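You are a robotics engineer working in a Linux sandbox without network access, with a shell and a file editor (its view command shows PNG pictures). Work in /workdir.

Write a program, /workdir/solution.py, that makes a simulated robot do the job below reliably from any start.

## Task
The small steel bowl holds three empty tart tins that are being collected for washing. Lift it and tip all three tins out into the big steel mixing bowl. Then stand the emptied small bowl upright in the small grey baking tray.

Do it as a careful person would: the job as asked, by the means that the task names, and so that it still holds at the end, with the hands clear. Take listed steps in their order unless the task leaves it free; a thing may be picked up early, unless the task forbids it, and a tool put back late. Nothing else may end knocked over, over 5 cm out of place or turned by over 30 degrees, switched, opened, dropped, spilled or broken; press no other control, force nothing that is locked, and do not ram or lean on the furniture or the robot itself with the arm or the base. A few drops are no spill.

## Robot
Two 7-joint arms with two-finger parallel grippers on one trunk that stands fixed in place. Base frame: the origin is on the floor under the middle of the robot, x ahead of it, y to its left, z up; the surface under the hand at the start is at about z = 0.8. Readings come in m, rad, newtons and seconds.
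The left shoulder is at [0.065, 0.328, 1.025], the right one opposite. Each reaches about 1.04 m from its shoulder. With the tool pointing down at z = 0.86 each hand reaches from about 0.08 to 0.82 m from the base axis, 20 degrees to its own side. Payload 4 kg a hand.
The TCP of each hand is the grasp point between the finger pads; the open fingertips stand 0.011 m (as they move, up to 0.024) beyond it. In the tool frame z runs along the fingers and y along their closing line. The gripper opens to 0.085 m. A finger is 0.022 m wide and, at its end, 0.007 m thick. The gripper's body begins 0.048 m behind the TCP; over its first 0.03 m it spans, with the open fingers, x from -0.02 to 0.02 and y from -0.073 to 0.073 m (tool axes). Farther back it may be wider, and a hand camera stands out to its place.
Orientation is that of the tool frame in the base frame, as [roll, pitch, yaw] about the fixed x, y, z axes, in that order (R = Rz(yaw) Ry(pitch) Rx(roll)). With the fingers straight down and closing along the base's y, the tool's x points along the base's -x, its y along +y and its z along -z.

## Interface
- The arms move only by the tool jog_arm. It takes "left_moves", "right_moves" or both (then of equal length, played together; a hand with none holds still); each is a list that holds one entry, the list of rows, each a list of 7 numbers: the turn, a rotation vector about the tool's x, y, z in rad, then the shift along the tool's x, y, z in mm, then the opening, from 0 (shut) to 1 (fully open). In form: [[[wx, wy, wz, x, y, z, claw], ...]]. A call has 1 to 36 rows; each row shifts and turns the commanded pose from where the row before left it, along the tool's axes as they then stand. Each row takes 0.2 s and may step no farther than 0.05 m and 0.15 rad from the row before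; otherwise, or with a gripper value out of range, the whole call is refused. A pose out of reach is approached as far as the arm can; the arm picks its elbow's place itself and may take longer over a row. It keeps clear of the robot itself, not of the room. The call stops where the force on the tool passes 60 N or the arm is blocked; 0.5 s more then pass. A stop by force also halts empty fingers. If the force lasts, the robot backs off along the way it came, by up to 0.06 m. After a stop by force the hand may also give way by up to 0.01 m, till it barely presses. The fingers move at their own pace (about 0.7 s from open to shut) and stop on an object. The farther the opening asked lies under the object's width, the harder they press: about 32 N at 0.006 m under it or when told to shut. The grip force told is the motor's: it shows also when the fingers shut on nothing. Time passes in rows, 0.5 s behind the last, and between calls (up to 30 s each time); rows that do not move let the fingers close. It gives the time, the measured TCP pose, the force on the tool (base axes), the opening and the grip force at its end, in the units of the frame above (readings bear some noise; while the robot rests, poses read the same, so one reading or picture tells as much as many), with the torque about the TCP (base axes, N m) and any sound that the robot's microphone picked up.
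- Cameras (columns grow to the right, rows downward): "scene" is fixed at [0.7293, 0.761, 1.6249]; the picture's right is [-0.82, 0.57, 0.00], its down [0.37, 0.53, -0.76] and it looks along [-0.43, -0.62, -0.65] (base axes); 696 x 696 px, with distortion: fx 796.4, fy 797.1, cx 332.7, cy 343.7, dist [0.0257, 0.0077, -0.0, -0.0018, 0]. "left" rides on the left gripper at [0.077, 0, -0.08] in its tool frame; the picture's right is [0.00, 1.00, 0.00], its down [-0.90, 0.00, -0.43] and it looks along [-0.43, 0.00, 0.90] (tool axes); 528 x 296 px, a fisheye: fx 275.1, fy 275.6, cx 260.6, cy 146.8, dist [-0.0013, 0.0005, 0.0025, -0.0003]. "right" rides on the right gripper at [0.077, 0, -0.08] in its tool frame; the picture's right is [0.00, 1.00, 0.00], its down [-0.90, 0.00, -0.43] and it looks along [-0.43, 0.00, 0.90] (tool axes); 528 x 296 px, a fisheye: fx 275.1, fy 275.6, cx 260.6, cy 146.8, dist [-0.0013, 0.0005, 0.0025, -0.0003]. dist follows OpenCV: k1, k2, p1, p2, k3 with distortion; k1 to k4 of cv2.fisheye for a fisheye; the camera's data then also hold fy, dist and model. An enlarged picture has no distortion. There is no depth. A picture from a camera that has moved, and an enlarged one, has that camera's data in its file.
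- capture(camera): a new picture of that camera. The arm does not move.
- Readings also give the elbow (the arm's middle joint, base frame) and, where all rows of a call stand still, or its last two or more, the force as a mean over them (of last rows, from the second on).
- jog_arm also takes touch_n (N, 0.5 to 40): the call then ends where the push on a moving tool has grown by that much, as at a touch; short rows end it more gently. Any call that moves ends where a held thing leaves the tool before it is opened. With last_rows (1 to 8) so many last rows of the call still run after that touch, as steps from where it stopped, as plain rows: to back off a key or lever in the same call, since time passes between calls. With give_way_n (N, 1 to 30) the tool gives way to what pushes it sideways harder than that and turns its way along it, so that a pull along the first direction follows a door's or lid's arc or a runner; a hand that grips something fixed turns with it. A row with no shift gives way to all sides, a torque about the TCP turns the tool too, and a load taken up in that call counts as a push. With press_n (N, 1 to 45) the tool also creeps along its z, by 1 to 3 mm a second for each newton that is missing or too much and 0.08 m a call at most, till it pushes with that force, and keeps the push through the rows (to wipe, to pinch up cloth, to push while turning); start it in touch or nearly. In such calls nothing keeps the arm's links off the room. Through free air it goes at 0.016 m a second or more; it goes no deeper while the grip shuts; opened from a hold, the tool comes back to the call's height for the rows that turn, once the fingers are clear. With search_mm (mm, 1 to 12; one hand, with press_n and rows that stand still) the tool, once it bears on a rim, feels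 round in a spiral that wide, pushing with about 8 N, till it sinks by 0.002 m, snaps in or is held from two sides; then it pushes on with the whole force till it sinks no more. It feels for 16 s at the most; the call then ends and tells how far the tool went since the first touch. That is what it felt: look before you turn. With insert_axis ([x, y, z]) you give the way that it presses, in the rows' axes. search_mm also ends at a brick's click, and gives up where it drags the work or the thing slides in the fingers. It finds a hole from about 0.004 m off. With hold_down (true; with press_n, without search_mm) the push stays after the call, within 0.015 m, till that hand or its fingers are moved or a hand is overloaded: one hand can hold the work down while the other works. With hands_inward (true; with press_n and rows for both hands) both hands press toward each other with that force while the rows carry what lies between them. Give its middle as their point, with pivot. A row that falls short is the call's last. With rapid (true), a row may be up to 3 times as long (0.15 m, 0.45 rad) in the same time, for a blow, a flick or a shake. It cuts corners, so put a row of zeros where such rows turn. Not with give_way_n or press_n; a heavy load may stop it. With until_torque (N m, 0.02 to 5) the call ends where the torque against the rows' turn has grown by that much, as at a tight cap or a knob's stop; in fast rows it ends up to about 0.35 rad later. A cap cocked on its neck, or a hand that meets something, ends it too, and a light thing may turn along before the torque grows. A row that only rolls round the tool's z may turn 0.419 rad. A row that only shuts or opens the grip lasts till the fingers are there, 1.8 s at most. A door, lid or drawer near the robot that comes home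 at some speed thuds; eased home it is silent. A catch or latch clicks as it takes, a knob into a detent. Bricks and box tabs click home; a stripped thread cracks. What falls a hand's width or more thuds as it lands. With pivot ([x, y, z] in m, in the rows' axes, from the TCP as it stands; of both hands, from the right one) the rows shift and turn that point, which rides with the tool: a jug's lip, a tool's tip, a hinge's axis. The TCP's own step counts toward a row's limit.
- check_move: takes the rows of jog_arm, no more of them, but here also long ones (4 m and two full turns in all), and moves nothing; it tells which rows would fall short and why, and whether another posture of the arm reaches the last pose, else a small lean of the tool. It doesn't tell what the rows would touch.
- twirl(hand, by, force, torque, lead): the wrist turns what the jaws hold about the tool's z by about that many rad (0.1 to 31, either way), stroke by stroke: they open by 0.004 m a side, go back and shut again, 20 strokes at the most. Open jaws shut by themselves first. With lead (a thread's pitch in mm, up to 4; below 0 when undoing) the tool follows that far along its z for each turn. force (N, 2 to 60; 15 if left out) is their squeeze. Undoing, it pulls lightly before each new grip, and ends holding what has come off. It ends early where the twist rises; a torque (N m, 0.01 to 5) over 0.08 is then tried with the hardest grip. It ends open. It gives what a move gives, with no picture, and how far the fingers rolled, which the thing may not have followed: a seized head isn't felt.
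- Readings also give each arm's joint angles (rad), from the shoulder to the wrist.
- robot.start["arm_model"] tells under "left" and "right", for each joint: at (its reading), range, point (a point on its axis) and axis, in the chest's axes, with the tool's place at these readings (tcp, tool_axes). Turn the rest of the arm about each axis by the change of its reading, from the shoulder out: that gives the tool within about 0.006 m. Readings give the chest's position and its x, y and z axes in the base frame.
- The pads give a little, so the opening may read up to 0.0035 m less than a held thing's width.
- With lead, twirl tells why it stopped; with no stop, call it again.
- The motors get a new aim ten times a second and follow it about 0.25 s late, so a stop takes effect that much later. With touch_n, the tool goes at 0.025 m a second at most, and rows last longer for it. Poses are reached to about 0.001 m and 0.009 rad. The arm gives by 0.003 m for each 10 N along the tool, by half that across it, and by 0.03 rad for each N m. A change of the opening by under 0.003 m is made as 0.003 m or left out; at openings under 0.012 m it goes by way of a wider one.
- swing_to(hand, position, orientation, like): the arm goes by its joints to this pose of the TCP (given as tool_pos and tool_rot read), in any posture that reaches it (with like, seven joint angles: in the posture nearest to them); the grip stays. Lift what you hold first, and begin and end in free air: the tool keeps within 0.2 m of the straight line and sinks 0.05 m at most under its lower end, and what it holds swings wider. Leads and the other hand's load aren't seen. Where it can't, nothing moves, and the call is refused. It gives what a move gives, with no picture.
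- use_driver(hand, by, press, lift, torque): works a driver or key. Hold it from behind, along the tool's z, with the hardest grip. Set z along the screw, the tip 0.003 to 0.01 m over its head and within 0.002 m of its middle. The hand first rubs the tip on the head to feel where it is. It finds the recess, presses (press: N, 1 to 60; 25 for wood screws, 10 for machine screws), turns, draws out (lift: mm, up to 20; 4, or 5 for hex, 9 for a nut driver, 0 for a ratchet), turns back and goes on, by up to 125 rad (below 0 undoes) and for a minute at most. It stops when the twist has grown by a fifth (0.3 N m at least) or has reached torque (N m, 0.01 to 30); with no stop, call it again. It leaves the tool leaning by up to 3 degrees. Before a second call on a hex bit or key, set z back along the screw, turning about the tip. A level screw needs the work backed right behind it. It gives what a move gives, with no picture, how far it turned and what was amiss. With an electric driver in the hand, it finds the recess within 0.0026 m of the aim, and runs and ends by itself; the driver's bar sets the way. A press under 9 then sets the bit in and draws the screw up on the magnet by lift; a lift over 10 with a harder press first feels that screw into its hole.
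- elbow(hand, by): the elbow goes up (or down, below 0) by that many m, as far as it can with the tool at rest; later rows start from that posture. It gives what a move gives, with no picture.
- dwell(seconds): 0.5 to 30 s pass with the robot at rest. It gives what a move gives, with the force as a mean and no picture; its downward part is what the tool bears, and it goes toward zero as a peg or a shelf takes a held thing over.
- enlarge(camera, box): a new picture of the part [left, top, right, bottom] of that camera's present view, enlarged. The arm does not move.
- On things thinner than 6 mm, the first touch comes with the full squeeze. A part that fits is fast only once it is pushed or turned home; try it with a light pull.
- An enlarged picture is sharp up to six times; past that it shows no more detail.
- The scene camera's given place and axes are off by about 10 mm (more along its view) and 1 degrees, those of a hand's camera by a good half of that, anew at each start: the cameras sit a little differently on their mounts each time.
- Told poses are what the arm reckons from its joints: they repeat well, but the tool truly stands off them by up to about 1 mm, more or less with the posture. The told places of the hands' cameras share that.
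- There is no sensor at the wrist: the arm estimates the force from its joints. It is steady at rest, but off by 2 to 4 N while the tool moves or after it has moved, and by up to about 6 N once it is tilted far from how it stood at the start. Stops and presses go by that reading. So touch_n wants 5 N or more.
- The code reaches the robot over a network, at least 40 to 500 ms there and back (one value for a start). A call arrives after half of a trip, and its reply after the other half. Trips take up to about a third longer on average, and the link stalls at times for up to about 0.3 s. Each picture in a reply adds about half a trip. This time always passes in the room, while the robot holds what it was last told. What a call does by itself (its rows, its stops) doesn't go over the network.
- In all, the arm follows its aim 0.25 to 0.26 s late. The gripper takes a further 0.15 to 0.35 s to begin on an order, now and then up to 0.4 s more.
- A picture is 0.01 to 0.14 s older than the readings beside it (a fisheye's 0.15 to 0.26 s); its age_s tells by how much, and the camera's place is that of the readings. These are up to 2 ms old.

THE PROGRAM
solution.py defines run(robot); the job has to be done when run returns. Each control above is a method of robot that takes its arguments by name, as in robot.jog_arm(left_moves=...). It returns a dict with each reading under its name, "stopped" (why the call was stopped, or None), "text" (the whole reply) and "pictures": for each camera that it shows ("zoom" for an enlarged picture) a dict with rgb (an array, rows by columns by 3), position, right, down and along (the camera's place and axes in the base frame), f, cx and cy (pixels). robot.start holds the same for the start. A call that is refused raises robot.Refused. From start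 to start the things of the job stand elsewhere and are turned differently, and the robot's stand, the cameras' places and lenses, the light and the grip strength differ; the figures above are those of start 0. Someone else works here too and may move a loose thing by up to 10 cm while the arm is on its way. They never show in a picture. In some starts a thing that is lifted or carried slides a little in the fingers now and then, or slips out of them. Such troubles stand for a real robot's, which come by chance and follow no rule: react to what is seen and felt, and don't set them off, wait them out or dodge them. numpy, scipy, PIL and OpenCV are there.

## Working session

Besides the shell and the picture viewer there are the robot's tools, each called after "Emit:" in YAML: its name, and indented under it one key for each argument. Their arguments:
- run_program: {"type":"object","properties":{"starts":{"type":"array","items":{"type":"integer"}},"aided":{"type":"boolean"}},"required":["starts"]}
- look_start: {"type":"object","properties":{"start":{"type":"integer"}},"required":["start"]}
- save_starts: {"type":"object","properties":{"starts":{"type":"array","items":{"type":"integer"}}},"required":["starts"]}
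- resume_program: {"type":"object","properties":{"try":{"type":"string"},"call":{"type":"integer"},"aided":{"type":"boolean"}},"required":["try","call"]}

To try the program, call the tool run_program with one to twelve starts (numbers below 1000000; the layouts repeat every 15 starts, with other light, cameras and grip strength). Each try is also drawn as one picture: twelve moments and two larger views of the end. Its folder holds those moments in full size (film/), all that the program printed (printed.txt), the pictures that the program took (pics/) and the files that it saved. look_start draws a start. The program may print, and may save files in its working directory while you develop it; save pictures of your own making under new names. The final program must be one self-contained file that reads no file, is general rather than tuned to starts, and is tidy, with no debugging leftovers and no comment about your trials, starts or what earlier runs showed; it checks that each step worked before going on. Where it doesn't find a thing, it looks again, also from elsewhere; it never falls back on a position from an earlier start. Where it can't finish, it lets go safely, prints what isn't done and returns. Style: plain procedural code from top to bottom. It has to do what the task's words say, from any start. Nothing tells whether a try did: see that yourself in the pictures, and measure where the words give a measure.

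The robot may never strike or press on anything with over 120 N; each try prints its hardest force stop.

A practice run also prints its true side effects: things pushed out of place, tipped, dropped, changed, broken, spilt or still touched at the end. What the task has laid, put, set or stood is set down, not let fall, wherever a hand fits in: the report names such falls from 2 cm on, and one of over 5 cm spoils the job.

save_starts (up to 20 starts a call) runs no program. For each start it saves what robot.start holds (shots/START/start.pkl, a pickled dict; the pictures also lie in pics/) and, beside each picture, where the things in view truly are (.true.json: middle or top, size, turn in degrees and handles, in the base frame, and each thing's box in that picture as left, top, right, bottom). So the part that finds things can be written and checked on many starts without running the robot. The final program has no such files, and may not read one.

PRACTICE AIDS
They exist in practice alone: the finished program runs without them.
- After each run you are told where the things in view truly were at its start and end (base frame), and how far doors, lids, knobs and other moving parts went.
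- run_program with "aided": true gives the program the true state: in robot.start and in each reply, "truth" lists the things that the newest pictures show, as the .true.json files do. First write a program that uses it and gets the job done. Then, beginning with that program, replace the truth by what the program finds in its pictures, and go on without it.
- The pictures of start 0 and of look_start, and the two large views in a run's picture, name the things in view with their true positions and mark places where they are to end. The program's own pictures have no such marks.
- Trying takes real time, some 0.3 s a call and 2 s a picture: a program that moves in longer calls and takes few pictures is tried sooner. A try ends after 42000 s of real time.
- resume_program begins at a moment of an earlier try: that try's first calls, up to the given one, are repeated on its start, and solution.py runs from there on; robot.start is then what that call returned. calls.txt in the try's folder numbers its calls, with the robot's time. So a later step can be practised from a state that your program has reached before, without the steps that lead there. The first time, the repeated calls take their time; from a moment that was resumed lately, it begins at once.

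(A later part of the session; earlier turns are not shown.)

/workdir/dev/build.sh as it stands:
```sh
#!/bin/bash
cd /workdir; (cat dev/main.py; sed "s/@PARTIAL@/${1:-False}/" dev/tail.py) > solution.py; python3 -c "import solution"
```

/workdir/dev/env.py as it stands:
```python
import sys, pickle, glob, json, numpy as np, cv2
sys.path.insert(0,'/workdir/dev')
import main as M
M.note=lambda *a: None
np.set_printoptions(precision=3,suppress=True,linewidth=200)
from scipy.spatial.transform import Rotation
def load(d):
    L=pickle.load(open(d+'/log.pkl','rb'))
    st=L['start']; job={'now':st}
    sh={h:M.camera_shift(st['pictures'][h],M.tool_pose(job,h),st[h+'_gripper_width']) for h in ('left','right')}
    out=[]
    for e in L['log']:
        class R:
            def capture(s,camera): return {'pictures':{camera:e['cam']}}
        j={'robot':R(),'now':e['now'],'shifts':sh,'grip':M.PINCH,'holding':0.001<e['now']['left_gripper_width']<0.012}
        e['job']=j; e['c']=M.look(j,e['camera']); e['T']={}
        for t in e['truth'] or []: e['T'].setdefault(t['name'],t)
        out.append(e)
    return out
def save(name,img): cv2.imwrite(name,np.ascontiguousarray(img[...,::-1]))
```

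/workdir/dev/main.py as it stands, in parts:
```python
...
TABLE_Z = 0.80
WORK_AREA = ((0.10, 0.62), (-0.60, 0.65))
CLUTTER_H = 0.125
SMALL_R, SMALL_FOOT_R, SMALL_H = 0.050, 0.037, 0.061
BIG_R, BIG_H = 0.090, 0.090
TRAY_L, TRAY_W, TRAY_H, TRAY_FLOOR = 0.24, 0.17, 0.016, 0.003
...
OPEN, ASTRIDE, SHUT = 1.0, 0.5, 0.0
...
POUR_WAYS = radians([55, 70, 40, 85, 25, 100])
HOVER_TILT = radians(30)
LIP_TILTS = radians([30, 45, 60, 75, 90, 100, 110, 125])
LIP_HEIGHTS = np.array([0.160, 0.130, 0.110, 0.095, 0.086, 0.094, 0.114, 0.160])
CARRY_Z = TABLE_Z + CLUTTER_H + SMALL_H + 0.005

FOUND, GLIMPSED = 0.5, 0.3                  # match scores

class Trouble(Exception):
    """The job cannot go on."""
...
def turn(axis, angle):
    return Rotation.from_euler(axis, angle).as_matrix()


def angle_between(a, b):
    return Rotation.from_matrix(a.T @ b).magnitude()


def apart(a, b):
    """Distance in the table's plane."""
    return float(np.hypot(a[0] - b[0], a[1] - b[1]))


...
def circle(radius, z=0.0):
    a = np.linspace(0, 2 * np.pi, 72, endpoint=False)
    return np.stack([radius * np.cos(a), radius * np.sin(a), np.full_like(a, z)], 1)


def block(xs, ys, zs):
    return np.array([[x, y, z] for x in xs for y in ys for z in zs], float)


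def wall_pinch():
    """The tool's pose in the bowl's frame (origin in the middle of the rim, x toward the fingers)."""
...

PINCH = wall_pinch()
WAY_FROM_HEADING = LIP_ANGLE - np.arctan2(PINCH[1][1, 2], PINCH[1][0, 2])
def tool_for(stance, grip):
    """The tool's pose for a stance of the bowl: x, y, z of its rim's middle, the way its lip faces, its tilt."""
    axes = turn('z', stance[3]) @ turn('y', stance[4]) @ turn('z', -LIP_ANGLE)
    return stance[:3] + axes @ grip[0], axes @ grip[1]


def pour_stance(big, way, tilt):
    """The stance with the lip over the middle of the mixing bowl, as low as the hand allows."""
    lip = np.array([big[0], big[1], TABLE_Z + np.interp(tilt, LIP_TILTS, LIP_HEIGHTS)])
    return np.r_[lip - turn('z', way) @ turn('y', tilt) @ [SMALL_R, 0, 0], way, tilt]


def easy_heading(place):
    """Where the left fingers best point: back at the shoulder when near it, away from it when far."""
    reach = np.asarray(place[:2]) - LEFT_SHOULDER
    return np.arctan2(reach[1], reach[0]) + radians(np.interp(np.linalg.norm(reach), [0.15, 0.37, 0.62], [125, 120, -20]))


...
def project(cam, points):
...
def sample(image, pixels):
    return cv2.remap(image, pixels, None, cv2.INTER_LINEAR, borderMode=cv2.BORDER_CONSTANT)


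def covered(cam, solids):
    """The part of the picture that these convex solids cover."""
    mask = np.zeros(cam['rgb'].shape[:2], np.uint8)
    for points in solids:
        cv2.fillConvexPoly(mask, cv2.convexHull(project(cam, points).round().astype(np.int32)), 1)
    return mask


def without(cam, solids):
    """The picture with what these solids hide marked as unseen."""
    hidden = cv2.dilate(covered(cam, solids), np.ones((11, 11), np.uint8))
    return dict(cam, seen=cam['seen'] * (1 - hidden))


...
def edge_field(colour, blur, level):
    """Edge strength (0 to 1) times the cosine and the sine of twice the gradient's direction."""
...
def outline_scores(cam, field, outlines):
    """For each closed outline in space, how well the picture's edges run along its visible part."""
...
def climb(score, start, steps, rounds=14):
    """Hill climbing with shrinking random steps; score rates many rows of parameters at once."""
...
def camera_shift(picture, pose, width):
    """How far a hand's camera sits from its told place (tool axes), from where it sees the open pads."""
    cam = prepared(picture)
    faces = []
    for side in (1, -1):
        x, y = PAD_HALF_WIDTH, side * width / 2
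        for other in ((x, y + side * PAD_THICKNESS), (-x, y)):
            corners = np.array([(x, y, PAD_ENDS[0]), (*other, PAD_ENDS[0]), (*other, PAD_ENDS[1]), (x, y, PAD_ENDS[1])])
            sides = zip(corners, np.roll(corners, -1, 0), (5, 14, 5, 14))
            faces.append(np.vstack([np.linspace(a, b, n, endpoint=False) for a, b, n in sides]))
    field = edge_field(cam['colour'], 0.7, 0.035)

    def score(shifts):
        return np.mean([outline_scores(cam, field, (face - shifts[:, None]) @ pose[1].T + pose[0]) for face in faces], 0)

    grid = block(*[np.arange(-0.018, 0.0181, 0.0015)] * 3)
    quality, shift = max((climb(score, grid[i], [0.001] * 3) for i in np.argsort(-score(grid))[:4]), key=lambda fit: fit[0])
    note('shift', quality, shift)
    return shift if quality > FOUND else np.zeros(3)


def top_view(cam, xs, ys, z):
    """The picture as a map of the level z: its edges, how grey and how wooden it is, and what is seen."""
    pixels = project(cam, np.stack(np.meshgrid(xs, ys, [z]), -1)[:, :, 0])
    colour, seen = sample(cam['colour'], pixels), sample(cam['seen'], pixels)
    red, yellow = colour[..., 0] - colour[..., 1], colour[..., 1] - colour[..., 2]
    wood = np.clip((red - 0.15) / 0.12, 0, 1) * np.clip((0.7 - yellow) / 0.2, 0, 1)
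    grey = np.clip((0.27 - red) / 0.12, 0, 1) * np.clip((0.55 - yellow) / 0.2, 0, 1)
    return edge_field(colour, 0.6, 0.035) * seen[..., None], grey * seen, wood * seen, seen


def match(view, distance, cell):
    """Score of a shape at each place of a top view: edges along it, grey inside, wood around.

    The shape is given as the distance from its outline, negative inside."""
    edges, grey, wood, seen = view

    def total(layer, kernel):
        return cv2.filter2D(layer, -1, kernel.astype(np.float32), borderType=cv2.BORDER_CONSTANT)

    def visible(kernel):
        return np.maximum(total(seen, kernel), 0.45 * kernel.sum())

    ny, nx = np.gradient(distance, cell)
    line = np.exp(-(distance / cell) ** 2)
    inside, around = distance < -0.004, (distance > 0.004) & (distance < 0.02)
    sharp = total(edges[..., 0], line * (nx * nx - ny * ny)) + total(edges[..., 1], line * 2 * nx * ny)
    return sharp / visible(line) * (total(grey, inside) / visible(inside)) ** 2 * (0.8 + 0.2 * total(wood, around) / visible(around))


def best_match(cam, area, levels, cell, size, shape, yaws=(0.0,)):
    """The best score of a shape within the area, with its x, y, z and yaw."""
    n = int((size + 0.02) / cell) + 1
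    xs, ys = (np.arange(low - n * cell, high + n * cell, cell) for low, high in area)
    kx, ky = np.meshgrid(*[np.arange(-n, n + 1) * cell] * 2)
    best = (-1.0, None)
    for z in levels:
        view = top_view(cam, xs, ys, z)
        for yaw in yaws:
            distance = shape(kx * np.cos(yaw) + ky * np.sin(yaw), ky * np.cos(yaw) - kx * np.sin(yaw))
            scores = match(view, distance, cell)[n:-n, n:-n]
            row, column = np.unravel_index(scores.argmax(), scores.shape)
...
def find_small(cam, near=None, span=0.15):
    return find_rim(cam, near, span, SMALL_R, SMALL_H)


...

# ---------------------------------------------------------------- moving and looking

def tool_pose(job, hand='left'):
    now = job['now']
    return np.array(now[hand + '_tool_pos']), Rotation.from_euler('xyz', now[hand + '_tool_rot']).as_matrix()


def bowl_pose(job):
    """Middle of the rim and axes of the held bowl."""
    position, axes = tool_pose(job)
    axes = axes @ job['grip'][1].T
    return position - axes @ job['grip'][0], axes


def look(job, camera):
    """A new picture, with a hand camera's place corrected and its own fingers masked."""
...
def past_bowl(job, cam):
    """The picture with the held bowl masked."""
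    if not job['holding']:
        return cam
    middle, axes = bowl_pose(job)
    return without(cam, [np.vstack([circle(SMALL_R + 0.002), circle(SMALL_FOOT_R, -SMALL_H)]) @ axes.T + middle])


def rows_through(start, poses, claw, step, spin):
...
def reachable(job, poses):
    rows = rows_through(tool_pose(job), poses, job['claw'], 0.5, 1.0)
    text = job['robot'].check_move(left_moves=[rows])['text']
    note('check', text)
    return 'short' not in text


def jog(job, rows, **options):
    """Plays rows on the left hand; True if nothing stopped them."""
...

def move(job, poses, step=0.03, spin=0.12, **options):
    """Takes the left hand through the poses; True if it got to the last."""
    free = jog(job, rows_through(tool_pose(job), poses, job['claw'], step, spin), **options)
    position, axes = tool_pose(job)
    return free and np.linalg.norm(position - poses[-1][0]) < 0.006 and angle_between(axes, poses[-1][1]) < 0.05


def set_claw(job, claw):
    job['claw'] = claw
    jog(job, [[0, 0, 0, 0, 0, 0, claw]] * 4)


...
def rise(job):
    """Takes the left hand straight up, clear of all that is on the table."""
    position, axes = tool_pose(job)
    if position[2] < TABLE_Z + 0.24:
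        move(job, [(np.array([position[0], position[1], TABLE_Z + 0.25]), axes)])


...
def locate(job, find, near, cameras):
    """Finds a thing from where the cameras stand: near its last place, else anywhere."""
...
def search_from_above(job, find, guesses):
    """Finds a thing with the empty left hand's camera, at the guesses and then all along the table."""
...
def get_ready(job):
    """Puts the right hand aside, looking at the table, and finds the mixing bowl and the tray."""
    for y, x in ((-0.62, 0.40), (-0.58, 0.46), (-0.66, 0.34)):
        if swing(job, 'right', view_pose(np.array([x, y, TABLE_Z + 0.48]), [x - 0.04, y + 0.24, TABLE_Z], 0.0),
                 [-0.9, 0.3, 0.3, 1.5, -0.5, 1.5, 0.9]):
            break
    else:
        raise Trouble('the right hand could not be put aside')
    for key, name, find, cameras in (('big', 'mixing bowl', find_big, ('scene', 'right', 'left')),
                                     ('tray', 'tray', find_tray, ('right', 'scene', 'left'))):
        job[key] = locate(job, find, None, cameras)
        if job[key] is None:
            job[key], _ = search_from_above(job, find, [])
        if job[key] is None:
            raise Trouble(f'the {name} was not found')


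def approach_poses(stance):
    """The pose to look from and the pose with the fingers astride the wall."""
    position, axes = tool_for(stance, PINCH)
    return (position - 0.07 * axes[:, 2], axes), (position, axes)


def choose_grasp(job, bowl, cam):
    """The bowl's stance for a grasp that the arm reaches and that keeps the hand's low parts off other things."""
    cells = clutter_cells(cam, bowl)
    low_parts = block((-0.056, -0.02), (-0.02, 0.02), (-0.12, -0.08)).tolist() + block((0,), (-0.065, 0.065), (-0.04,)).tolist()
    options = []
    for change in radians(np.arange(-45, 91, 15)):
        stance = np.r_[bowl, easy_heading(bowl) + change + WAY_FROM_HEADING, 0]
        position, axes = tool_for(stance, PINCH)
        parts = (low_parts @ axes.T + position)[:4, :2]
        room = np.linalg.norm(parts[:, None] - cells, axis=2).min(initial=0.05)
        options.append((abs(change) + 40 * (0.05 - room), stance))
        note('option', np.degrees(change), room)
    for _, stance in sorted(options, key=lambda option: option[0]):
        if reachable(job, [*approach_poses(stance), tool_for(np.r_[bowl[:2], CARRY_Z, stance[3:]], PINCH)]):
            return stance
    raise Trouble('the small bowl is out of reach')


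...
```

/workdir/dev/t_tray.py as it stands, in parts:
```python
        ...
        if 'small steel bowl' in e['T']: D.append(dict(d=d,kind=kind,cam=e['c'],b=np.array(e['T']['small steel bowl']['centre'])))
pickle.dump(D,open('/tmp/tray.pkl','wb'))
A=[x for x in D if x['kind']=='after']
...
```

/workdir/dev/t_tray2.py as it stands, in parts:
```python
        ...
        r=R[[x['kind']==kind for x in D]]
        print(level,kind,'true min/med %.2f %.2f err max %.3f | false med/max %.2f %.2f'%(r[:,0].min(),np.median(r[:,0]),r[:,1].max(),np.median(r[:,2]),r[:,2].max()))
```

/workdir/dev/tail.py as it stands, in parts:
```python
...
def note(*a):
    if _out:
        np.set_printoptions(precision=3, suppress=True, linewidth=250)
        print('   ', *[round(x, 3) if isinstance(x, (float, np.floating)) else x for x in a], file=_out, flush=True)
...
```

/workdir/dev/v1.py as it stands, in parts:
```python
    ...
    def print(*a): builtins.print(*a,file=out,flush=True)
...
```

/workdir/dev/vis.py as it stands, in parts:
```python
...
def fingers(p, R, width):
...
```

View /tmp/m.png

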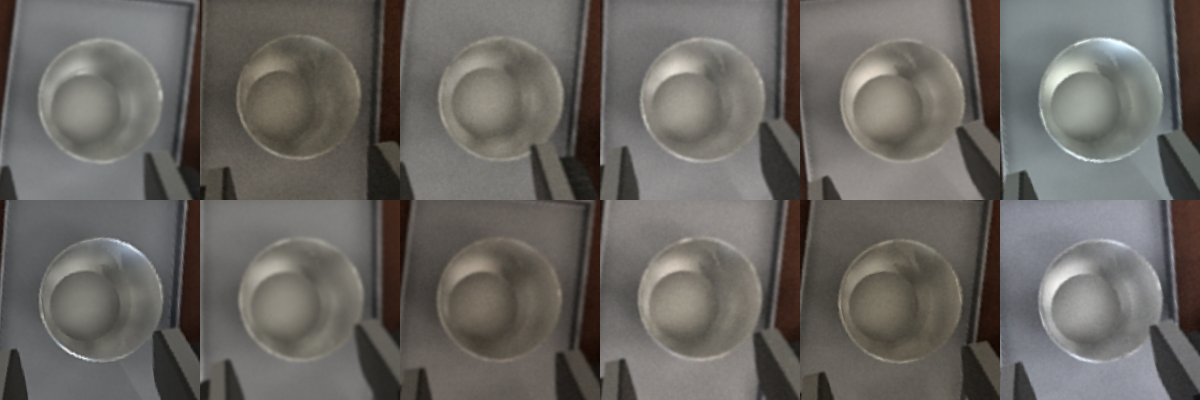

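```bash
cd /workdir && cat > dev/t_tray3.py <<'E'
import sys; sys.path.insert(0,'dev')
from env import *
from multiprocessing import Pool
D=pickle.load(open('/tmp/tray.pkl','rb'))
D=[x for x in D if x['kind']!='big']+[x for x in D if x['kind']=='big'][::2]
def along(cam,field,outlines):
    pixels=M.project(cam,outlines)
    tx,ty=np.moveaxis(np.roll(pixels,-1,1)-np.roll(pixels,1,1),-1,0)
    edge,seen=M.sample(field,pixels),M.sample(cam['seen'],pixels)
    return (edge[...,0]*(ty*ty-tx*tx)-edge[...,1]*2*tx*ty)/(tx*tx+ty*ty+1e-9),seen
def q(cam,p,level):
    field=M.edge_field(cam['colour'],0.8,level)
    s,b=M.climb(lambda P:M.outline_scores(cam,field,M.circle(M.SMALL_R)+P[:,None])-1e3*np.maximum(abs(P[:,2]-p[2])-0.012,0),p,[0.002,0.002,0.003])
    a,seen=along(cam,field,M.circle(M.SMALL_R)[None]+b); a=a[0]; seen=seen[0]
    return s,(a*seen).mean(),np.percentile(a[seen>0.5],20) if seen.max()>0.5 else 0,seen.mean(),*b
def one(i):
    x=D[i]
    s,p=M.find_small(x['cam'],x['b'],0.03)
    cam=M.without(x['cam'],[np.vstack([M.circle(0.055,0.865),M.circle(0.045,0.8)])+[x['b'][0],x['b'][1],0]])
    f,g=M.find_small(cam)
    return [[q(x['cam'],p,l),q(cam,g,l)] for l in (0.035,0.015,0.008)]
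with Pool(2) as P: R=np.array(P.map(one,range(len(D))))
for k,l in enumerate((0.035,0.015,0.008)):
    for kind in ('first','after','big'):
        r=R[[x['kind']==kind for x in D],k]
        print(l,kind,'true min',r[:,0,:4].min(0),'false max',r[:,1,:4].max(0))
for i in np.argsort(-R[:,1,1,1])[:8]: print(D[i]['d'],D[i]['kind'],R[i,1,1])
print(R[[x['kind']=='first' for x in D],1,0,6], R[[x['kind']=='after' for x in D],1,0,6])
E
time python3 dev/t_tray3.py
```

```text
0.035 first true min [0.851 0.851 0.816 1.   ] false max [0.811 0.496 0.715 1.   ]
0.035 after true min [0.548 0.502 0.295 0.861] false max [0.665 0.427 0.494 0.705]
0.035 big true min [0. 0. 0. 0.] false max [0.633 0.502 0.408 1.   ]
0.015 first true min [0.923 0.923 0.876 1.   ] false max [0.905 0.559 0.886 1.   ]
0.015 after true min [0.773 0.687 0.618 0.861] false max [0.722 0.457 0.531 0.705]
0.015 big true min [0. 0. 0. 0.] false max [0.784 0.573 0.657 1.   ]
0.008 first true min [0.94  0.94  0.929 1.   ] false max [0.927 0.599 0.917 1.   ]
0.008 after true min [0.85  0.751 0.773 0.861] false max [0.736 0.463 0.642 0.705]
0.008 big true min [0. 0. 0. 0.] false max [0.834 0.594 0.734 1.   ]
runs/008_start104 big [0.573 0.573 0.221 1.    0.326 0.102 0.867]
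runs/007_start27 first [0.559 0.559 0.208 1.    0.44  0.646 0.867]
runs/008_start106 big [0.556 0.556 0.156 1.    0.369 0.029 0.871]
runs/007_start29 big [0.545 0.545 0.254 1.    0.328 0.102 0.869]
runs/007_start40 first [ 0.517  0.517 -0.03   1.     0.481  0.398  0.873]
runs/008_start104 first [0.817 0.513 0.731 0.629 0.505 0.401 0.873]
runs/007_start18 first [0.505 0.505 0.037 1.    0.53  0.349 0.873]
runs/008_start108 first [0.503 0.503 0.122 1.    0.522 0.354 0.873]
[0.868 0.856 0.867 0.867 0.85  0.866 0.854 0.849 0.86  0.866 0.865 0.864 0.856 0.854 0.851 0.85  0.853 0.867 0.864 0.859 0.862 0.863] [0.859 0.858 0.867 0.858 0.854 0.859 0.866 0.868 0.858 0.853 0.857 0.853 0.858 0.859 0.868 0.859 0.859 0.865 0.858 0.865 0.86  0.858]
real	0m23.262s
user	0m44.349s
sys	0m0.701s
```

```bash
cd /workdir && cat > dev/t_tray4.py <<'E'
import sys; sys.path.insert(0,'dev')
from env import *
from multiprocessing import Pool
D=pickle.load(open('/tmp/tray.pkl','rb'))
D=[x for x in D if x['kind']!='big']+[x for x in D if x['kind']=='big'][::2]
ef=M.edge_field
def mk(least,w):
  def match(view, distance, cell):
    edges, grey, wood, seen = view
    total=lambda layer,kernel: cv2.filter2D(layer, -1, kernel.astype(np.float32), borderType=cv2.BORDER_CONSTANT)
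    visible=lambda kernel: np.maximum(total(seen, kernel), least * kernel.sum())
    ny, nx = np.gradient(distance, cell)
    line = np.exp(-(distance / cell) ** 2)
    inside, around = distance < -0.004, (distance > 0.004) & (distance < 0.02)
    sharp = total(edges[..., 0], line * (nx * nx - ny * ny)) + total(edges[..., 1], line * 2 * nx * ny)
    return sharp / visible(line) * (total(grey, inside) / visible(inside)) ** 2 * (1-w + w * total(wood, around) / visible(around))
  return match
def one(a):
    i,level,least,w=a; x=D[i]
    M.edge_field=lambda c,b,l: ef(c,b,level); M.match=mk(least,w)
    s,p=M.find_small(x['cam'],x['b'],0.03)
    cam=M.without(x['cam'],[np.vstack([M.circle(0.055,0.865),M.circle(0.045,0.8)])+[x['b'][0],x['b'][1],0]])
    f,q=M.find_small(cam)
    return s,M.apart(p,x['b']),f
for level,least,w in ((0.012,0.85,0),(0.006,0.85,0)):
    with Pool(2) as P: R=np.array(P.map(one,[(i,level,least,w) for i in range(len(D))]))
    for kind in ('first','after','big'):
        r=R[[x['kind']==kind for x in D]]
        print(level,kind,'true min/med %.2f %.2f err max %.3f | false med/max %.2f %.2f'%(r[:,0].min(),np.median(r[:,0]),r[:,1].max(),np.median(r[:,2]),r[:,2].max()))
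E
time python3 dev/t_tray4.py
```

```text
0.012 first true min/med 0.92 0.98 err max 0.006 | false med/max 0.46 0.54
0.012 after true min/med 0.80 0.85 err max 0.006 | false med/max 0.36 0.48
0.012 big true min/med 0.00 0.01 err max 0.059 | false med/max 0.55 0.58
0.006 first true min/med 0.93 0.98 err max 0.006 | false med/max 0.51 0.57
0.006 after true min/med 0.85 0.89 err max 0.006 | false med/max 0.38 0.49
0.006 big true min/med 0.00 0.02 err max 0.059 | false med/max 0.58 0.66
real	0m39.991s
user	1m16.923s
sys	0m1.181s
```

```bash
cd /workdir && cat > dev/t_all.py <<'E'
import sys; sys.path.insert(0,'dev')
from env import *
from multiprocessing import Pool
exec(open('dev/t_tray4.py').read().split("ef=M.edge_field")[1].split("def one")[0]); ef=M.edge_field
D=[]; seen=set()
for d in sorted(glob.glob('runs/00[678]_*')):
    s=int(d.split('start')[1])%15
    if s in seen: continue
    seen.add(s)
    E=load(d); T={}
    for e in E[:8]:
        for k,v in e['T'].items():
            if 'centre' in v and 'tray' in k: continue
            T.setdefault(k,v)
    big=np.array(T['steel mixing bowl']['centre']); small=np.array(T['small steel bowl']['centre']); tray=T['small baking tray']
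    hov=[e for e in E if e['camera']=='left' and e['job']['holding'] and 0.8<M.bowl_pose(e['job'])[1][2,2]<0.9][0]
    rt=[e for e in E if e['camera']=='right'][-1]; L=[e for e in E if e['camera']=='left']
    D+= [('big scene',E[0]['c'],big),('big hover',M.past_bowl(hov['job'],hov['c']),big),('tray right',E[1]['c'],tray),('tray rightH',M.past_bowl(rt['job'],rt['c']),tray),('tray scene',E[0]['c'],tray),('small scene',E[0]['c'],small),('small pre',L[1]['c'],small),('small at',L[2]['c'],small)]
def one(a):
    i,level,least,w=a; kind,cam,t=D[i]
    M.edge_field=lambda c,b,l: ef(c,b,level); M.match=mk(least,w)
    if 'tray' in kind:
        c=np.array(t['top']); find=M.find_tray; solid=M.block((-0.13,0.13),(-0.095,0.095),(0,0.02))@M.turn('z',np.radians(t['yaw'])).T+c
    else:
        c=t; R,H=(0.09,0.09) if 'big' in kind else (0.05,0.061); find=M.find_big if 'big' in kind else M.find_small
        solid=np.vstack([M.circle(R+0.02,0.8+H),M.circle(R*0.8,0.8)])+[c[0],c[1],0]
    s,p=find(cam,c,0.05)
    f,q=find(M.without(cam,[solid]))
    return s,M.apart(p,c),f
for level,least,w in ((0.035,0.45,0.2),(0.012,0.6,0)):
    with Pool(2) as P: R=np.array(P.map(one,[(i,level,least,w) for i in range(len(D))]))
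    for kind in [x[0] for x in D[:8]]:
        r=R[[x[0]==kind for x in D]]
        print(level,'%-12s'%kind,'true',np.sort(r[:,0])[[0,1,2,7]].round(2),'err max %.3f'%r[:,1].max(),'false',np.sort(r[:,2])[[7,-2,-1]].round(2))
E
time python3 dev/t_all.py
```

```text
0.035 big scene    true [0.64 0.82 0.82 0.89] err max 0.041 false [0.36 0.38 0.38]
0.035 big hover    true [0.84 0.84 0.9  0.92] err max 0.006 false [0.32 0.4  0.4 ]
0.035 tray right   true [0.84 0.87 0.88 0.9 ] err max 0.010 false [0.55 0.65 0.67]
0.035 tray rightH  true [0.86 0.86 0.89 0.9 ] err max 0.010 false [0.55 0.65 0.65]
0.035 tray scene   true [0.77 0.8  0.8  0.88] err max 0.051 false [0.45 0.56 0.58]
0.035 small scene  true [0.57 0.6  0.61 0.82] err max 0.042 false [0.38 0.48 0.63]
0.035 small pre    true [0.82 0.83 0.83 0.86] err max 0.004 false [0.39 0.67 0.69]
0.035 small at     true [0.77 0.8  0.81 0.85] err max 0.004 false [0.35 0.63 0.63]
0.012 big scene    true [0.71 0.9  0.93 0.97] err max 0.042 false [0.46 0.48 0.49]
0.012 big hover    true [0.5  0.54 0.55 0.69] err max 0.008 false [0.38 0.42 0.43]
0.012 tray right   true [0.91 0.93 0.93 0.94] err max 0.010 false [0.55 0.71 0.75]
0.012 tray rightH  true [0.93 0.93 0.93 0.94] err max 0.006 false [0.53 0.72 0.74]
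0.012 tray scene   true [0.83 0.86 0.87 0.94] err max 0.051 false [0.61 0.65 0.67]
0.012 small scene  true [0.68 0.78 0.82 0.94] err max 0.042 false [0.52 0.63 0.68]
0.012 small pre    true [0.94 0.95 0.95 0.97] err max 0.006 false [0.45 0.75 0.76]
0.012 small at     true [0.9  0.92 0.94 0.97] err max 0.004 false [0.38 0.49 0.58]
real	2m29.877s
user	4m33.880s
sys	0m1.249s
```

```bash
cd /workdir && cp dev/main.py dev/main_v2.py && python3 - <<'E'
s=open('dev/main.py').read()
def rep(a,b,n=1):
    global s
    assert s.count(a)>=1,a
    s=s.replace(a,b) if n==0 else s.replace(a,b,n)
rep("FOUND, GLIMPSED = 0.5, 0.3                  # match scores","FOUND, GLIMPSED = 0.72, 0.5                 # match scores")
rep("return shift if quality > FOUND else","return shift if quality > GLIMPSED else")
rep("HOVER_TILT = radians(30)","HOVER_TILT, TIP_TILTS = radians(30), radians([110, 125])")
a=s.index("def top_view"); b=s.index("# ---------------------------------------------------------------- moving and looking")
s=s[:a]+'''def top_view(cam, xs, ys, z):
    """The picture's colours as a map of the level z, and which of its places are seen."""
    pixels = project(cam, np.stack(np.meshgrid(xs, ys, [z]), -1)[:, :, 0])
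    return sample(cam['colour'], pixels), sample(cam['seen'], pixels)


def greyness(colour):
    red, yellow = colour[..., 0] - colour[..., 1], colour[..., 1] - colour[..., 2]
    return np.clip((0.27 - red) / 0.12, 0, 1) * np.clip((0.55 - yellow) / 0.2, 0, 1)


def woodenness(colour):
    red, yellow = colour[..., 0] - colour[..., 1], colour[..., 1] - colour[..., 2]
    return np.clip((red - 0.15) / 0.12, 0, 1) * np.clip((0.7 - yellow) / 0.2, 0, 1)


def match(edges, grey, seen, distance, cell, least_seen):
    """Score of a shape at each place of a top view: edges along it and grey inside.

    The shape is given as the distance from its outline, negative inside."""
    def total(layer, kernel):
        return cv2.filter2D(layer * seen, -1, kernel.astype(np.float32), borderType=cv2.BORDER_CONSTANT)

    def visible(kernel):
        return np.maximum(total(1, kernel), least_seen * kernel.sum())

    ny, nx = np.gradient(distance, cell)
    line, inside = np.exp(-(distance / cell) ** 2), distance < -0.004
    sharp = total(edges[..., 0], line * (nx * nx - ny * ny)) + total(edges[..., 1], line * 2 * nx * ny)
    return sharp / visible(line) * (total(grey, inside) / visible(inside)) ** 2


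def best_match(cam, area, levels, cell, size, shape, least_seen, yaws=(0.0,)):
    """The best score of a shape within the area, with its x, y, z and yaw."""
    n = int(size / cell) + 4
    xs, ys = (np.arange(low - n * cell, high + n * cell, cell) for low, high in area)
    kx, ky = np.meshgrid(*[np.arange(-n, n + 1) * cell] * 2)
    best = (-1.0, None)
    for z in levels:
        colour, seen = top_view(cam, xs, ys, z)
        edges, grey = edge_field(colour, 0.6, 0.012), greyness(colour)
        for yaw in yaws:
            distance = shape(kx * np.cos(yaw) + ky * np.sin(yaw), ky * np.cos(yaw) - kx * np.sin(yaw))
            scores = match(edges, grey, seen, distance, cell, least_seen)[n:-n, n:-n]
            row, column = np.unravel_index(scores.argmax(), scores.shape)
            if scores[row, column] > best[0]:
                best = (float(scores[row, column]), np.array([xs[n + column], ys[n + row], z, yaw]))
    return best


def area_round(place, span):
    return WORK_AREA if place is None else [(c - span, c + span) for c in place[:2]]


def find_rim(cam, near, span, radius, height, least_seen):
    """Score and middle of an upright bowl's rim."""
    def ring(x, y):
        return np.hypot(x, y) - radius

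    z = TABLE_Z + height
    _, rough = best_match(cam, area_round(near, span), z + np.array([-0.006, 0, 0.006]), radius / 28, radius, ring, least_seen)
    score, place = best_match(cam, area_round(rough, 0.012), z + np.arange(-0.008, 0.0081, 0.002), radius / 40, radius, ring, least_seen)
    note('rim', radius, score, place[:3])
    return score, np.array([place[0], place[1], z])


def find_small(cam, near=None, span=0.15, least_seen=0.85):
    return find_rim(cam, near, span, SMALL_R, SMALL_H, least_seen)


def find_big(cam, near=None, span=0.15):
    return find_rim(cam, near, span, BIG_R, BIG_H, 0.35)


def find_tray(cam, near=None, span=0.15):
    """Score and x, y, z, yaw of the small tray."""
    def frame(x, y):
        return np.maximum(abs(x) - TRAY_L / 2, abs(y) - TRAY_W / 2)

    fit = best_match(cam, area_round(near, span), [TABLE_Z + TRAY_H], 0.004, np.hypot(TRAY_L, TRAY_W) / 2, frame, 0.7,
                     radians(np.arange(0, 180, 3)))
    note('tray', *fit)
    return fit


def clutter_cells(cam, bowl):
    """The places round the small bowl that are not seen to be bare table."""
    xs, ys = (np.arange(low, high, 0.004) for low, high in area_round(bowl, 0.22))
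    colour, seen = top_view(cam, xs, ys, TABLE_Z + SMALL_H)
    taken = cv2.morphologyEx((woodenness(colour) * seen < 0.5).astype(np.uint8), cv2.MORPH_OPEN, np.ones((4, 4), np.uint8))
    cells = np.stack(np.meshgrid(xs, ys), -1)[taken > 0]
    return cells[np.linalg.norm(cells - bowl[:2], axis=1) > SMALL_R + 0.02]


def shows_tins(cam, outline):
    """Whether the thin ridges that the tins' rims make lie within an outline; a bare bowl is smooth."""
    inside = covered(cam, [outline]) * cam['seen'] > 0
    light = cv2.GaussianBlur(cam['colour'].mean(2), (0, 0), 0.8)
    disc = cv2.getStructuringElement(cv2.MORPH_ELLIPSE, (7, 7))
    ridges = cv2.morphologyEx(light, cv2.MORPH_CLOSE, disc) - cv2.morphologyEx(light, cv2.MORPH_OPEN, disc)
    note('ridges', (ridges[inside] > 0.1).mean())
    return (ridges[inside] > 0.1).mean() > 0.028


'''+s[b:]
a=s.index("def move(job"); b=s.index("def set_claw")
s=s[:a]+'''def move(job, poses, step=0.03, spin=0.12, **options):
    """Takes the left hand through the poses; True if it got to the last."""
    free = jog(job, rows_through(tool_pose(job), poses, job['claw'], step, spin), **options)
    position, axes = tool_pose(job)
    return free and np.linalg.norm(position - poses[-1][0]) < 0.01 and angle_between(axes, poses[-1][1]) < 0.06


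'''+s[b:]
a=s.index("def choose_grasp")
s=s[:a]+'''def choose_grasp(job, bowl, cam, failed):
    """The bowl's stance for a grasp that the arm reaches and that keeps the hand's low parts off other things."""
    cells = clutter_cells(cam, bowl)
    options = []
    for change in radians(np.arange(-60, 91, 10)):
        stance = np.r_[bowl, easy_heading(bowl) + change + WAY_FROM_HEADING, 0]
        position, axes = tool_for(stance, PINCH)
        points = np.vstack([HAND_CORNERS, HAND_CORNERS - [0, 0, 0.025]]) @ axes.T + position
        low = points[points[:, 2] < TABLE_Z + CLUTTER_H, :2]
        room = np.linalg.norm(low[:, None] - cells, axis=2).min(initial=0.025)
        repeats = sum(apart(stance, old) < 0.02 and abs(stance[3] - old[3]) < radians(25) for old in failed)
        options.append((abs(change) - 60 * room + repeats, stance))
        note('option', np.degrees(change), room)
    for _, stance in sorted(options, key=lambda option: option[0]):
        if reachable(job, [*approach_poses(stance), tool_for(np.r_[bowl[:2], CARRY_Z, stance[3:]], PINCH)]):
            note('chosen', np.degrees(stance[3] - easy_heading(bowl) - WAY_FROM_HEADING))
            return stance
    raise Trouble('the small bowl is out of reach')


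def grasp(job, stance):
    """Closes in on the bowl, watching that it stays where it was; True if its wall is then in the fingers."""
    job['claw'] = ASTRIDE
    for _ in range(4):
        if not move(job, approach_poses(stance)[:1]):
            return False
        score, bowl = find_small(look(job, 'left'), stance, 0.04, 0.6)
        if score < FOUND or apart(bowl, stance) > 0.03:
            return False
        settled = apart(bowl, stance) < 0.008
        stance[:3] = bowl
        if settled:
            break
    if move(job, approach_poses(stance), step=0.01, touch_n=10):
        score, bowl = find_small(look(job, 'left'), stance, 0.02, 0.6)
        if score > GLIMPSED and apart(bowl, stance) < 0.008:
            set_claw(job, SHUT)
            if 0.002 < job['now']['left_gripper_width'] < 0.012:
                return True
            set_claw(job, ASTRIDE)
    move(job, approach_poses(stance)[:1], step=0.015)
    return False


def pick_up(job):
    """Finds the small bowl, grips its wall and lifts it."""
    failed = []
    for _ in range(6):
        rise(job)
        fits = sorted((find_small(look(job, camera), least_seen=0.6) for camera in ('scene', 'right')), key=lambda fit: -fit[0])
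        guesses = [place for score, place in fits if score > GLIMPSED]
        bowl, cam = search_from_above(job, find_small, guesses)
        if bowl is None:
            raise Trouble('the small bowl was not found standing upright')
        stance = choose_grasp(job, bowl, cam, failed)
        if grasp(job, stance):
            job.update(holding=True, grip=PINCH, stance=stance, home=stance.copy())
            carry(job, [np.r_[stance[:2], CARRY_Z, stance[3:]]], step=0.02)
            return
        failed.append(stance)
    raise Trouble('the small bowl could not be gripped')


def stances_to(start, goal):
    """Stances from start to goal, tilted only in the half nearer to the tilted end."""
    shares = np.linspace(0, 1, 2 + int(max(apart(start, goal) / 0.08, abs(goal[3] - start[3]) / 0.4)))[1:]
    stances = start + shares[:, None] * (goal - start)
    late = np.clip(2 * shares - (1 if goal[4] > start[4] else 0), 0, 1)
    stances[:, 4] = start[4] + late * (goal[4] - start[4])
    return list(stances)


def poses_for(job, stances):
    return [tool_for(stance, job['grip']) for stance in stances]


def carry(job, stances, **options):
    """Takes the held bowl through the stances."""
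    if not move(job, poses_for(job, stances), **options):
        raise Trouble('the arm was stopped while it carried the small bowl')
    job['stance'] = stances[-1]


def still_there(job, key, find, cameras):
    """Looks for the mixing bowl or the tray again while holding the bowl; False if it stands elsewhere than was thought."""
    thought = job[key]
    for lift in (0.0, 0.08, 0.08):
        if lift:
            carry(job, [job['stance'] + [0, 0, lift, 0, 0]])
        place = locate(job, find, thought, cameras)
        if place is not None:
            job[key] = place
            return apart(place, thought) < 0.012 and not lift
    raise Trouble(f'the {key} is no longer seen')


def pour_stances(big, way, first, last):
    return [pour_stance(big, way, tilt) for tilt in np.linspace(first, last, 1 + round(abs(last - first) / radians(5)))]


def hover_over_mixing_bowl(job):
    """Brings the bowl over the mixing bowl, facing a way in which the arm can tip it."""
    for _ in range(5):
        big = job['mixing bowl']
        for way in POUR_WAYS:
            there = stances_to(job['stance'], pour_stance(big, way, HOVER_TILT))
            if reachable(job, poses_for(job, there + pour_stances(big, way, HOVER_TILT, TIP_TILTS[0])[::2])):
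                break
        else:
            raise Trouble('the arm cannot tip the bowl over the mixing bowl')
        carry(job, there)
        if still_there(job, 'mixing bowl', find_big, ('left', 'scene', 'right')):
            return
    raise Trouble('the place of the mixing bowl stays uncertain')


def tip_out(job):
    """Tips the bowl over the mixing bowl, and again more steeply if tins stay in it."""
    for last in TIP_TILTS:
        hover_over_mixing_bowl(job)
        stances = pour_stances(job['mixing bowl'], job['stance'][3], HOVER_TILT, last)
        if last > TIP_TILTS[0] and not reachable(job, poses_for(job, stances)):
            return
        carry(job, stances)
        jog(job, [[0, 0, 0, 0, 0, 0, SHUT]] * 2)
        carry(job, stances[::-1][:-1:2] + stances[:1])
        middle, axes = bowl_pose(job)
        job['emptied'] = not shows_tins(look(job, 'left'), circle(SMALL_R - 0.014, -0.008) @ axes.T + middle)
        if job['emptied']:
            return


def set_down(job, down):
    """Lowers the upright bowl till it bears on what is under it, lets go and withdraws."""
    carry(job, [down + [0, 0, 0.05, 0, 0]], step=0.02)
    for _ in range(4):
        height = tool_pose(job)[0][2]
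        if move(job, poses_for(job, [down - [0, 0, 0.005, 0, 0]]), step=0.004, touch_n=6):
            break
        if height - tool_pose(job)[0][2] < 0.004 or bowl_pose(job)[0][2] < down[2] + 0.008:
            break
    job['holding'] = False
    set_claw(job, ASTRIDE)
    position, axes = tool_pose(job)
    move(job, [(position - 0.07 * axes[:, 2], axes)], step=0.015)
    job['claw'] = OPEN
    rise(job)


def put_back(job):
    """Stands the bowl where it was picked up."""
    home = job['home']
    carry(job, [np.r_[job['stance'][:2], CARRY_Z + 0.02, job['stance'][3:]]])
    carry(job, stances_to(job['stance'], np.r_[home[:2], CARRY_Z, home[3:]]))
    set_down(job, home)


def stand_in_tray(job):
    """Stands the bowl in the middle of the tray."""
    for _ in range(5):
        tray = job['tray']
        for change in radians([0, -20, 20, -40, 40]):
            above = np.r_[tray[:2], CARRY_Z, easy_heading(tray) + change + WAY_FROM_HEADING, 0]
            down = np.r_[tray[:2], TABLE_Z + TRAY_FLOOR + SMALL_H, above[3:]]
            there = stances_to(job['stance'], above)
            if reachable(job, poses_for(job, there + [down])):
                break
        else:
            raise Trouble('the tray is out of reach')
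        carry(job, there)
        if still_there(job, 'tray', find_tray, ('right', 'left', 'scene')):
            set_down(job, np.r_[job['tray'][:2], down[2:]])
            return
    raise Trouble('the place of the tray stays uncertain')


def stands_in_tray(job):
    """Whether the bowl is seen upright and wholly on the tray's floor."""
    score, bowl = find_small(look(job, 'left'), job['tray'])
    if score < FOUND:
        bowl, _ = search_from_above(job, find_small, [job['tray']])
    tray = locate(job, find_tray, job['tray'], ('left', 'right', 'scene'))
    if bowl is None or tray is None:
        return False
    job['tray'] = tray
    along, across, _ = turn('z', -tray[3]) @ (bowl - tray[:3])
    note('in tray', along, across)
    return abs(along) < TRAY_L / 2 - SMALL_R and abs(across) < TRAY_W / 2 - SMALL_R


def do_job(job):
    get_ready(job)
    for _ in range(5):
        try:
            pick_up(job)
            if not job['emptied']:
                tip_out(job)
            if job['emptied']:
                stand_in_tray(job)
                if stands_in_tray(job):
                    return
            else:
                put_back(job)
        except Dropped:
            print('The small bowl slipped out of the fingers; it is picked up again.')
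            job['now'] = job['robot'].dwell(seconds=2)
    raise Trouble('it did not work in five attempts')


def run(robot):
    job = {'robot': robot, 'now': robot.start, 'claw': OPEN, 'holding': False, 'emptied': False}
    job['shifts'] = {hand: camera_shift(robot.start['pictures'][hand], tool_pose(job, hand), robot.start[hand + '_gripper_width'])
                     for hand in ('left', 'right')}
    try:
        do_job(job)
        print('Done: the tins are tipped into the mixing bowl and the small bowl stands in the tray.')
    except (Trouble, robot.Refused) as trouble:
        print('Not done:', '' if job['emptied'] else 'tipping out the tins and', f'standing the small bowl in the tray ({trouble}).')
        if job['holding']:
            put_back(job)
'''
rep('''    for key, name, find, cameras in (('big', 'mixing bowl', find_big, ('scene', 'right', 'left')),
                                     ('tray', 'tray', find_tray, ('right', 'scene', 'left'))):''','''    for key, find, cameras in (('mixing bowl', find_big, ('scene', 'right', 'left')), ('tray', find_tray, ('right', 'scene', 'left'))):''')
rep("f'the {name} was not found'","f'the {key} was not found'")
rep("PINCH = wall_pinch()","""HAND_CORNERS = np.vstack([block((-0.013, 0.013), (-0.05, 0.05), (-0.025,)), block((-0.02, 0.02), (-0.068, 0.068), (-0.05, -0.08)),
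                          block((-0.04,), (0,), (-0.06,)), block((-0.056,), (-0.02, 0.02), (-0.08, -0.12))])
PINCH = wall_pinch()""")
rep("CLUTTER_H = 0.125","CLUTTER_H = 0.13")
rep("CARRY_Z = TABLE_Z + CLUTTER_H + SMALL_H + 0.005","CARRY_Z = TABLE_Z + CLUTTER_H + SMALL_H")
open('dev/main.py','w').write(s)
E
dev/build.sh False
cat > dev/chk.py <<'E'
import sys,glob,pickle,re,numpy as np
for d in sorted(sum([glob.glob(a) for a in sys.argv[1:]],[]),key=lambda d:(d[:8],int(d.split('start')[1]))):
    tr=open(d+'/trace.txt').read(); L=pickle.load(open(d+'/log.pkl','rb'))
    first={};moved={}
    for e in L['log']:
        for t in e['truth'] or []:
            if 'centre' in t and 'tart' not in t['name'] and t['name']!='small steel bowl':
                f=first.setdefault(t['name'],t['centre']); dd=np.linalg.norm(np.subtract(f,t['centre']))
                if dd>0.0015 and t['name'] in ('custard jug','steel mixing bowl','small baking tray','oil cup','pastry brush'): moved[t['name']]=round(dd,3)
    w=[float(x) for x in re.findall(r' w (0\.00\d+)',tr)]
    print(d[5:],open(d+'/printed.txt').read().strip().replace('\n',' / ')[:200].replace('Done: the tins are tipped into the mixing bowl and the small bowl stands in the tray.','ok'),'| ch',[round(float(x)) for x in re.findall(r'chosen (\S+)',tr)],'ridges',re.findall(r'ridges (\S+)',tr),'rim',' '.join(x[1:4] for x in re.findall(r'rim 0.05 (\S+)',tr)),'big',' '.join(x[1:4] for x in re.findall(r'rim 0.09 (\S+)',tr)),'tray',' '.join(x[1:4] for x in re.findall(r'   tray (\S+)',tr)),'in',re.findall(r'in tray (.*)',tr),'stops',tr.count('STOP'),'w',min(w,default=0),'short',tr.count('short'),moved or '')
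E
```

```text
(no output)
```

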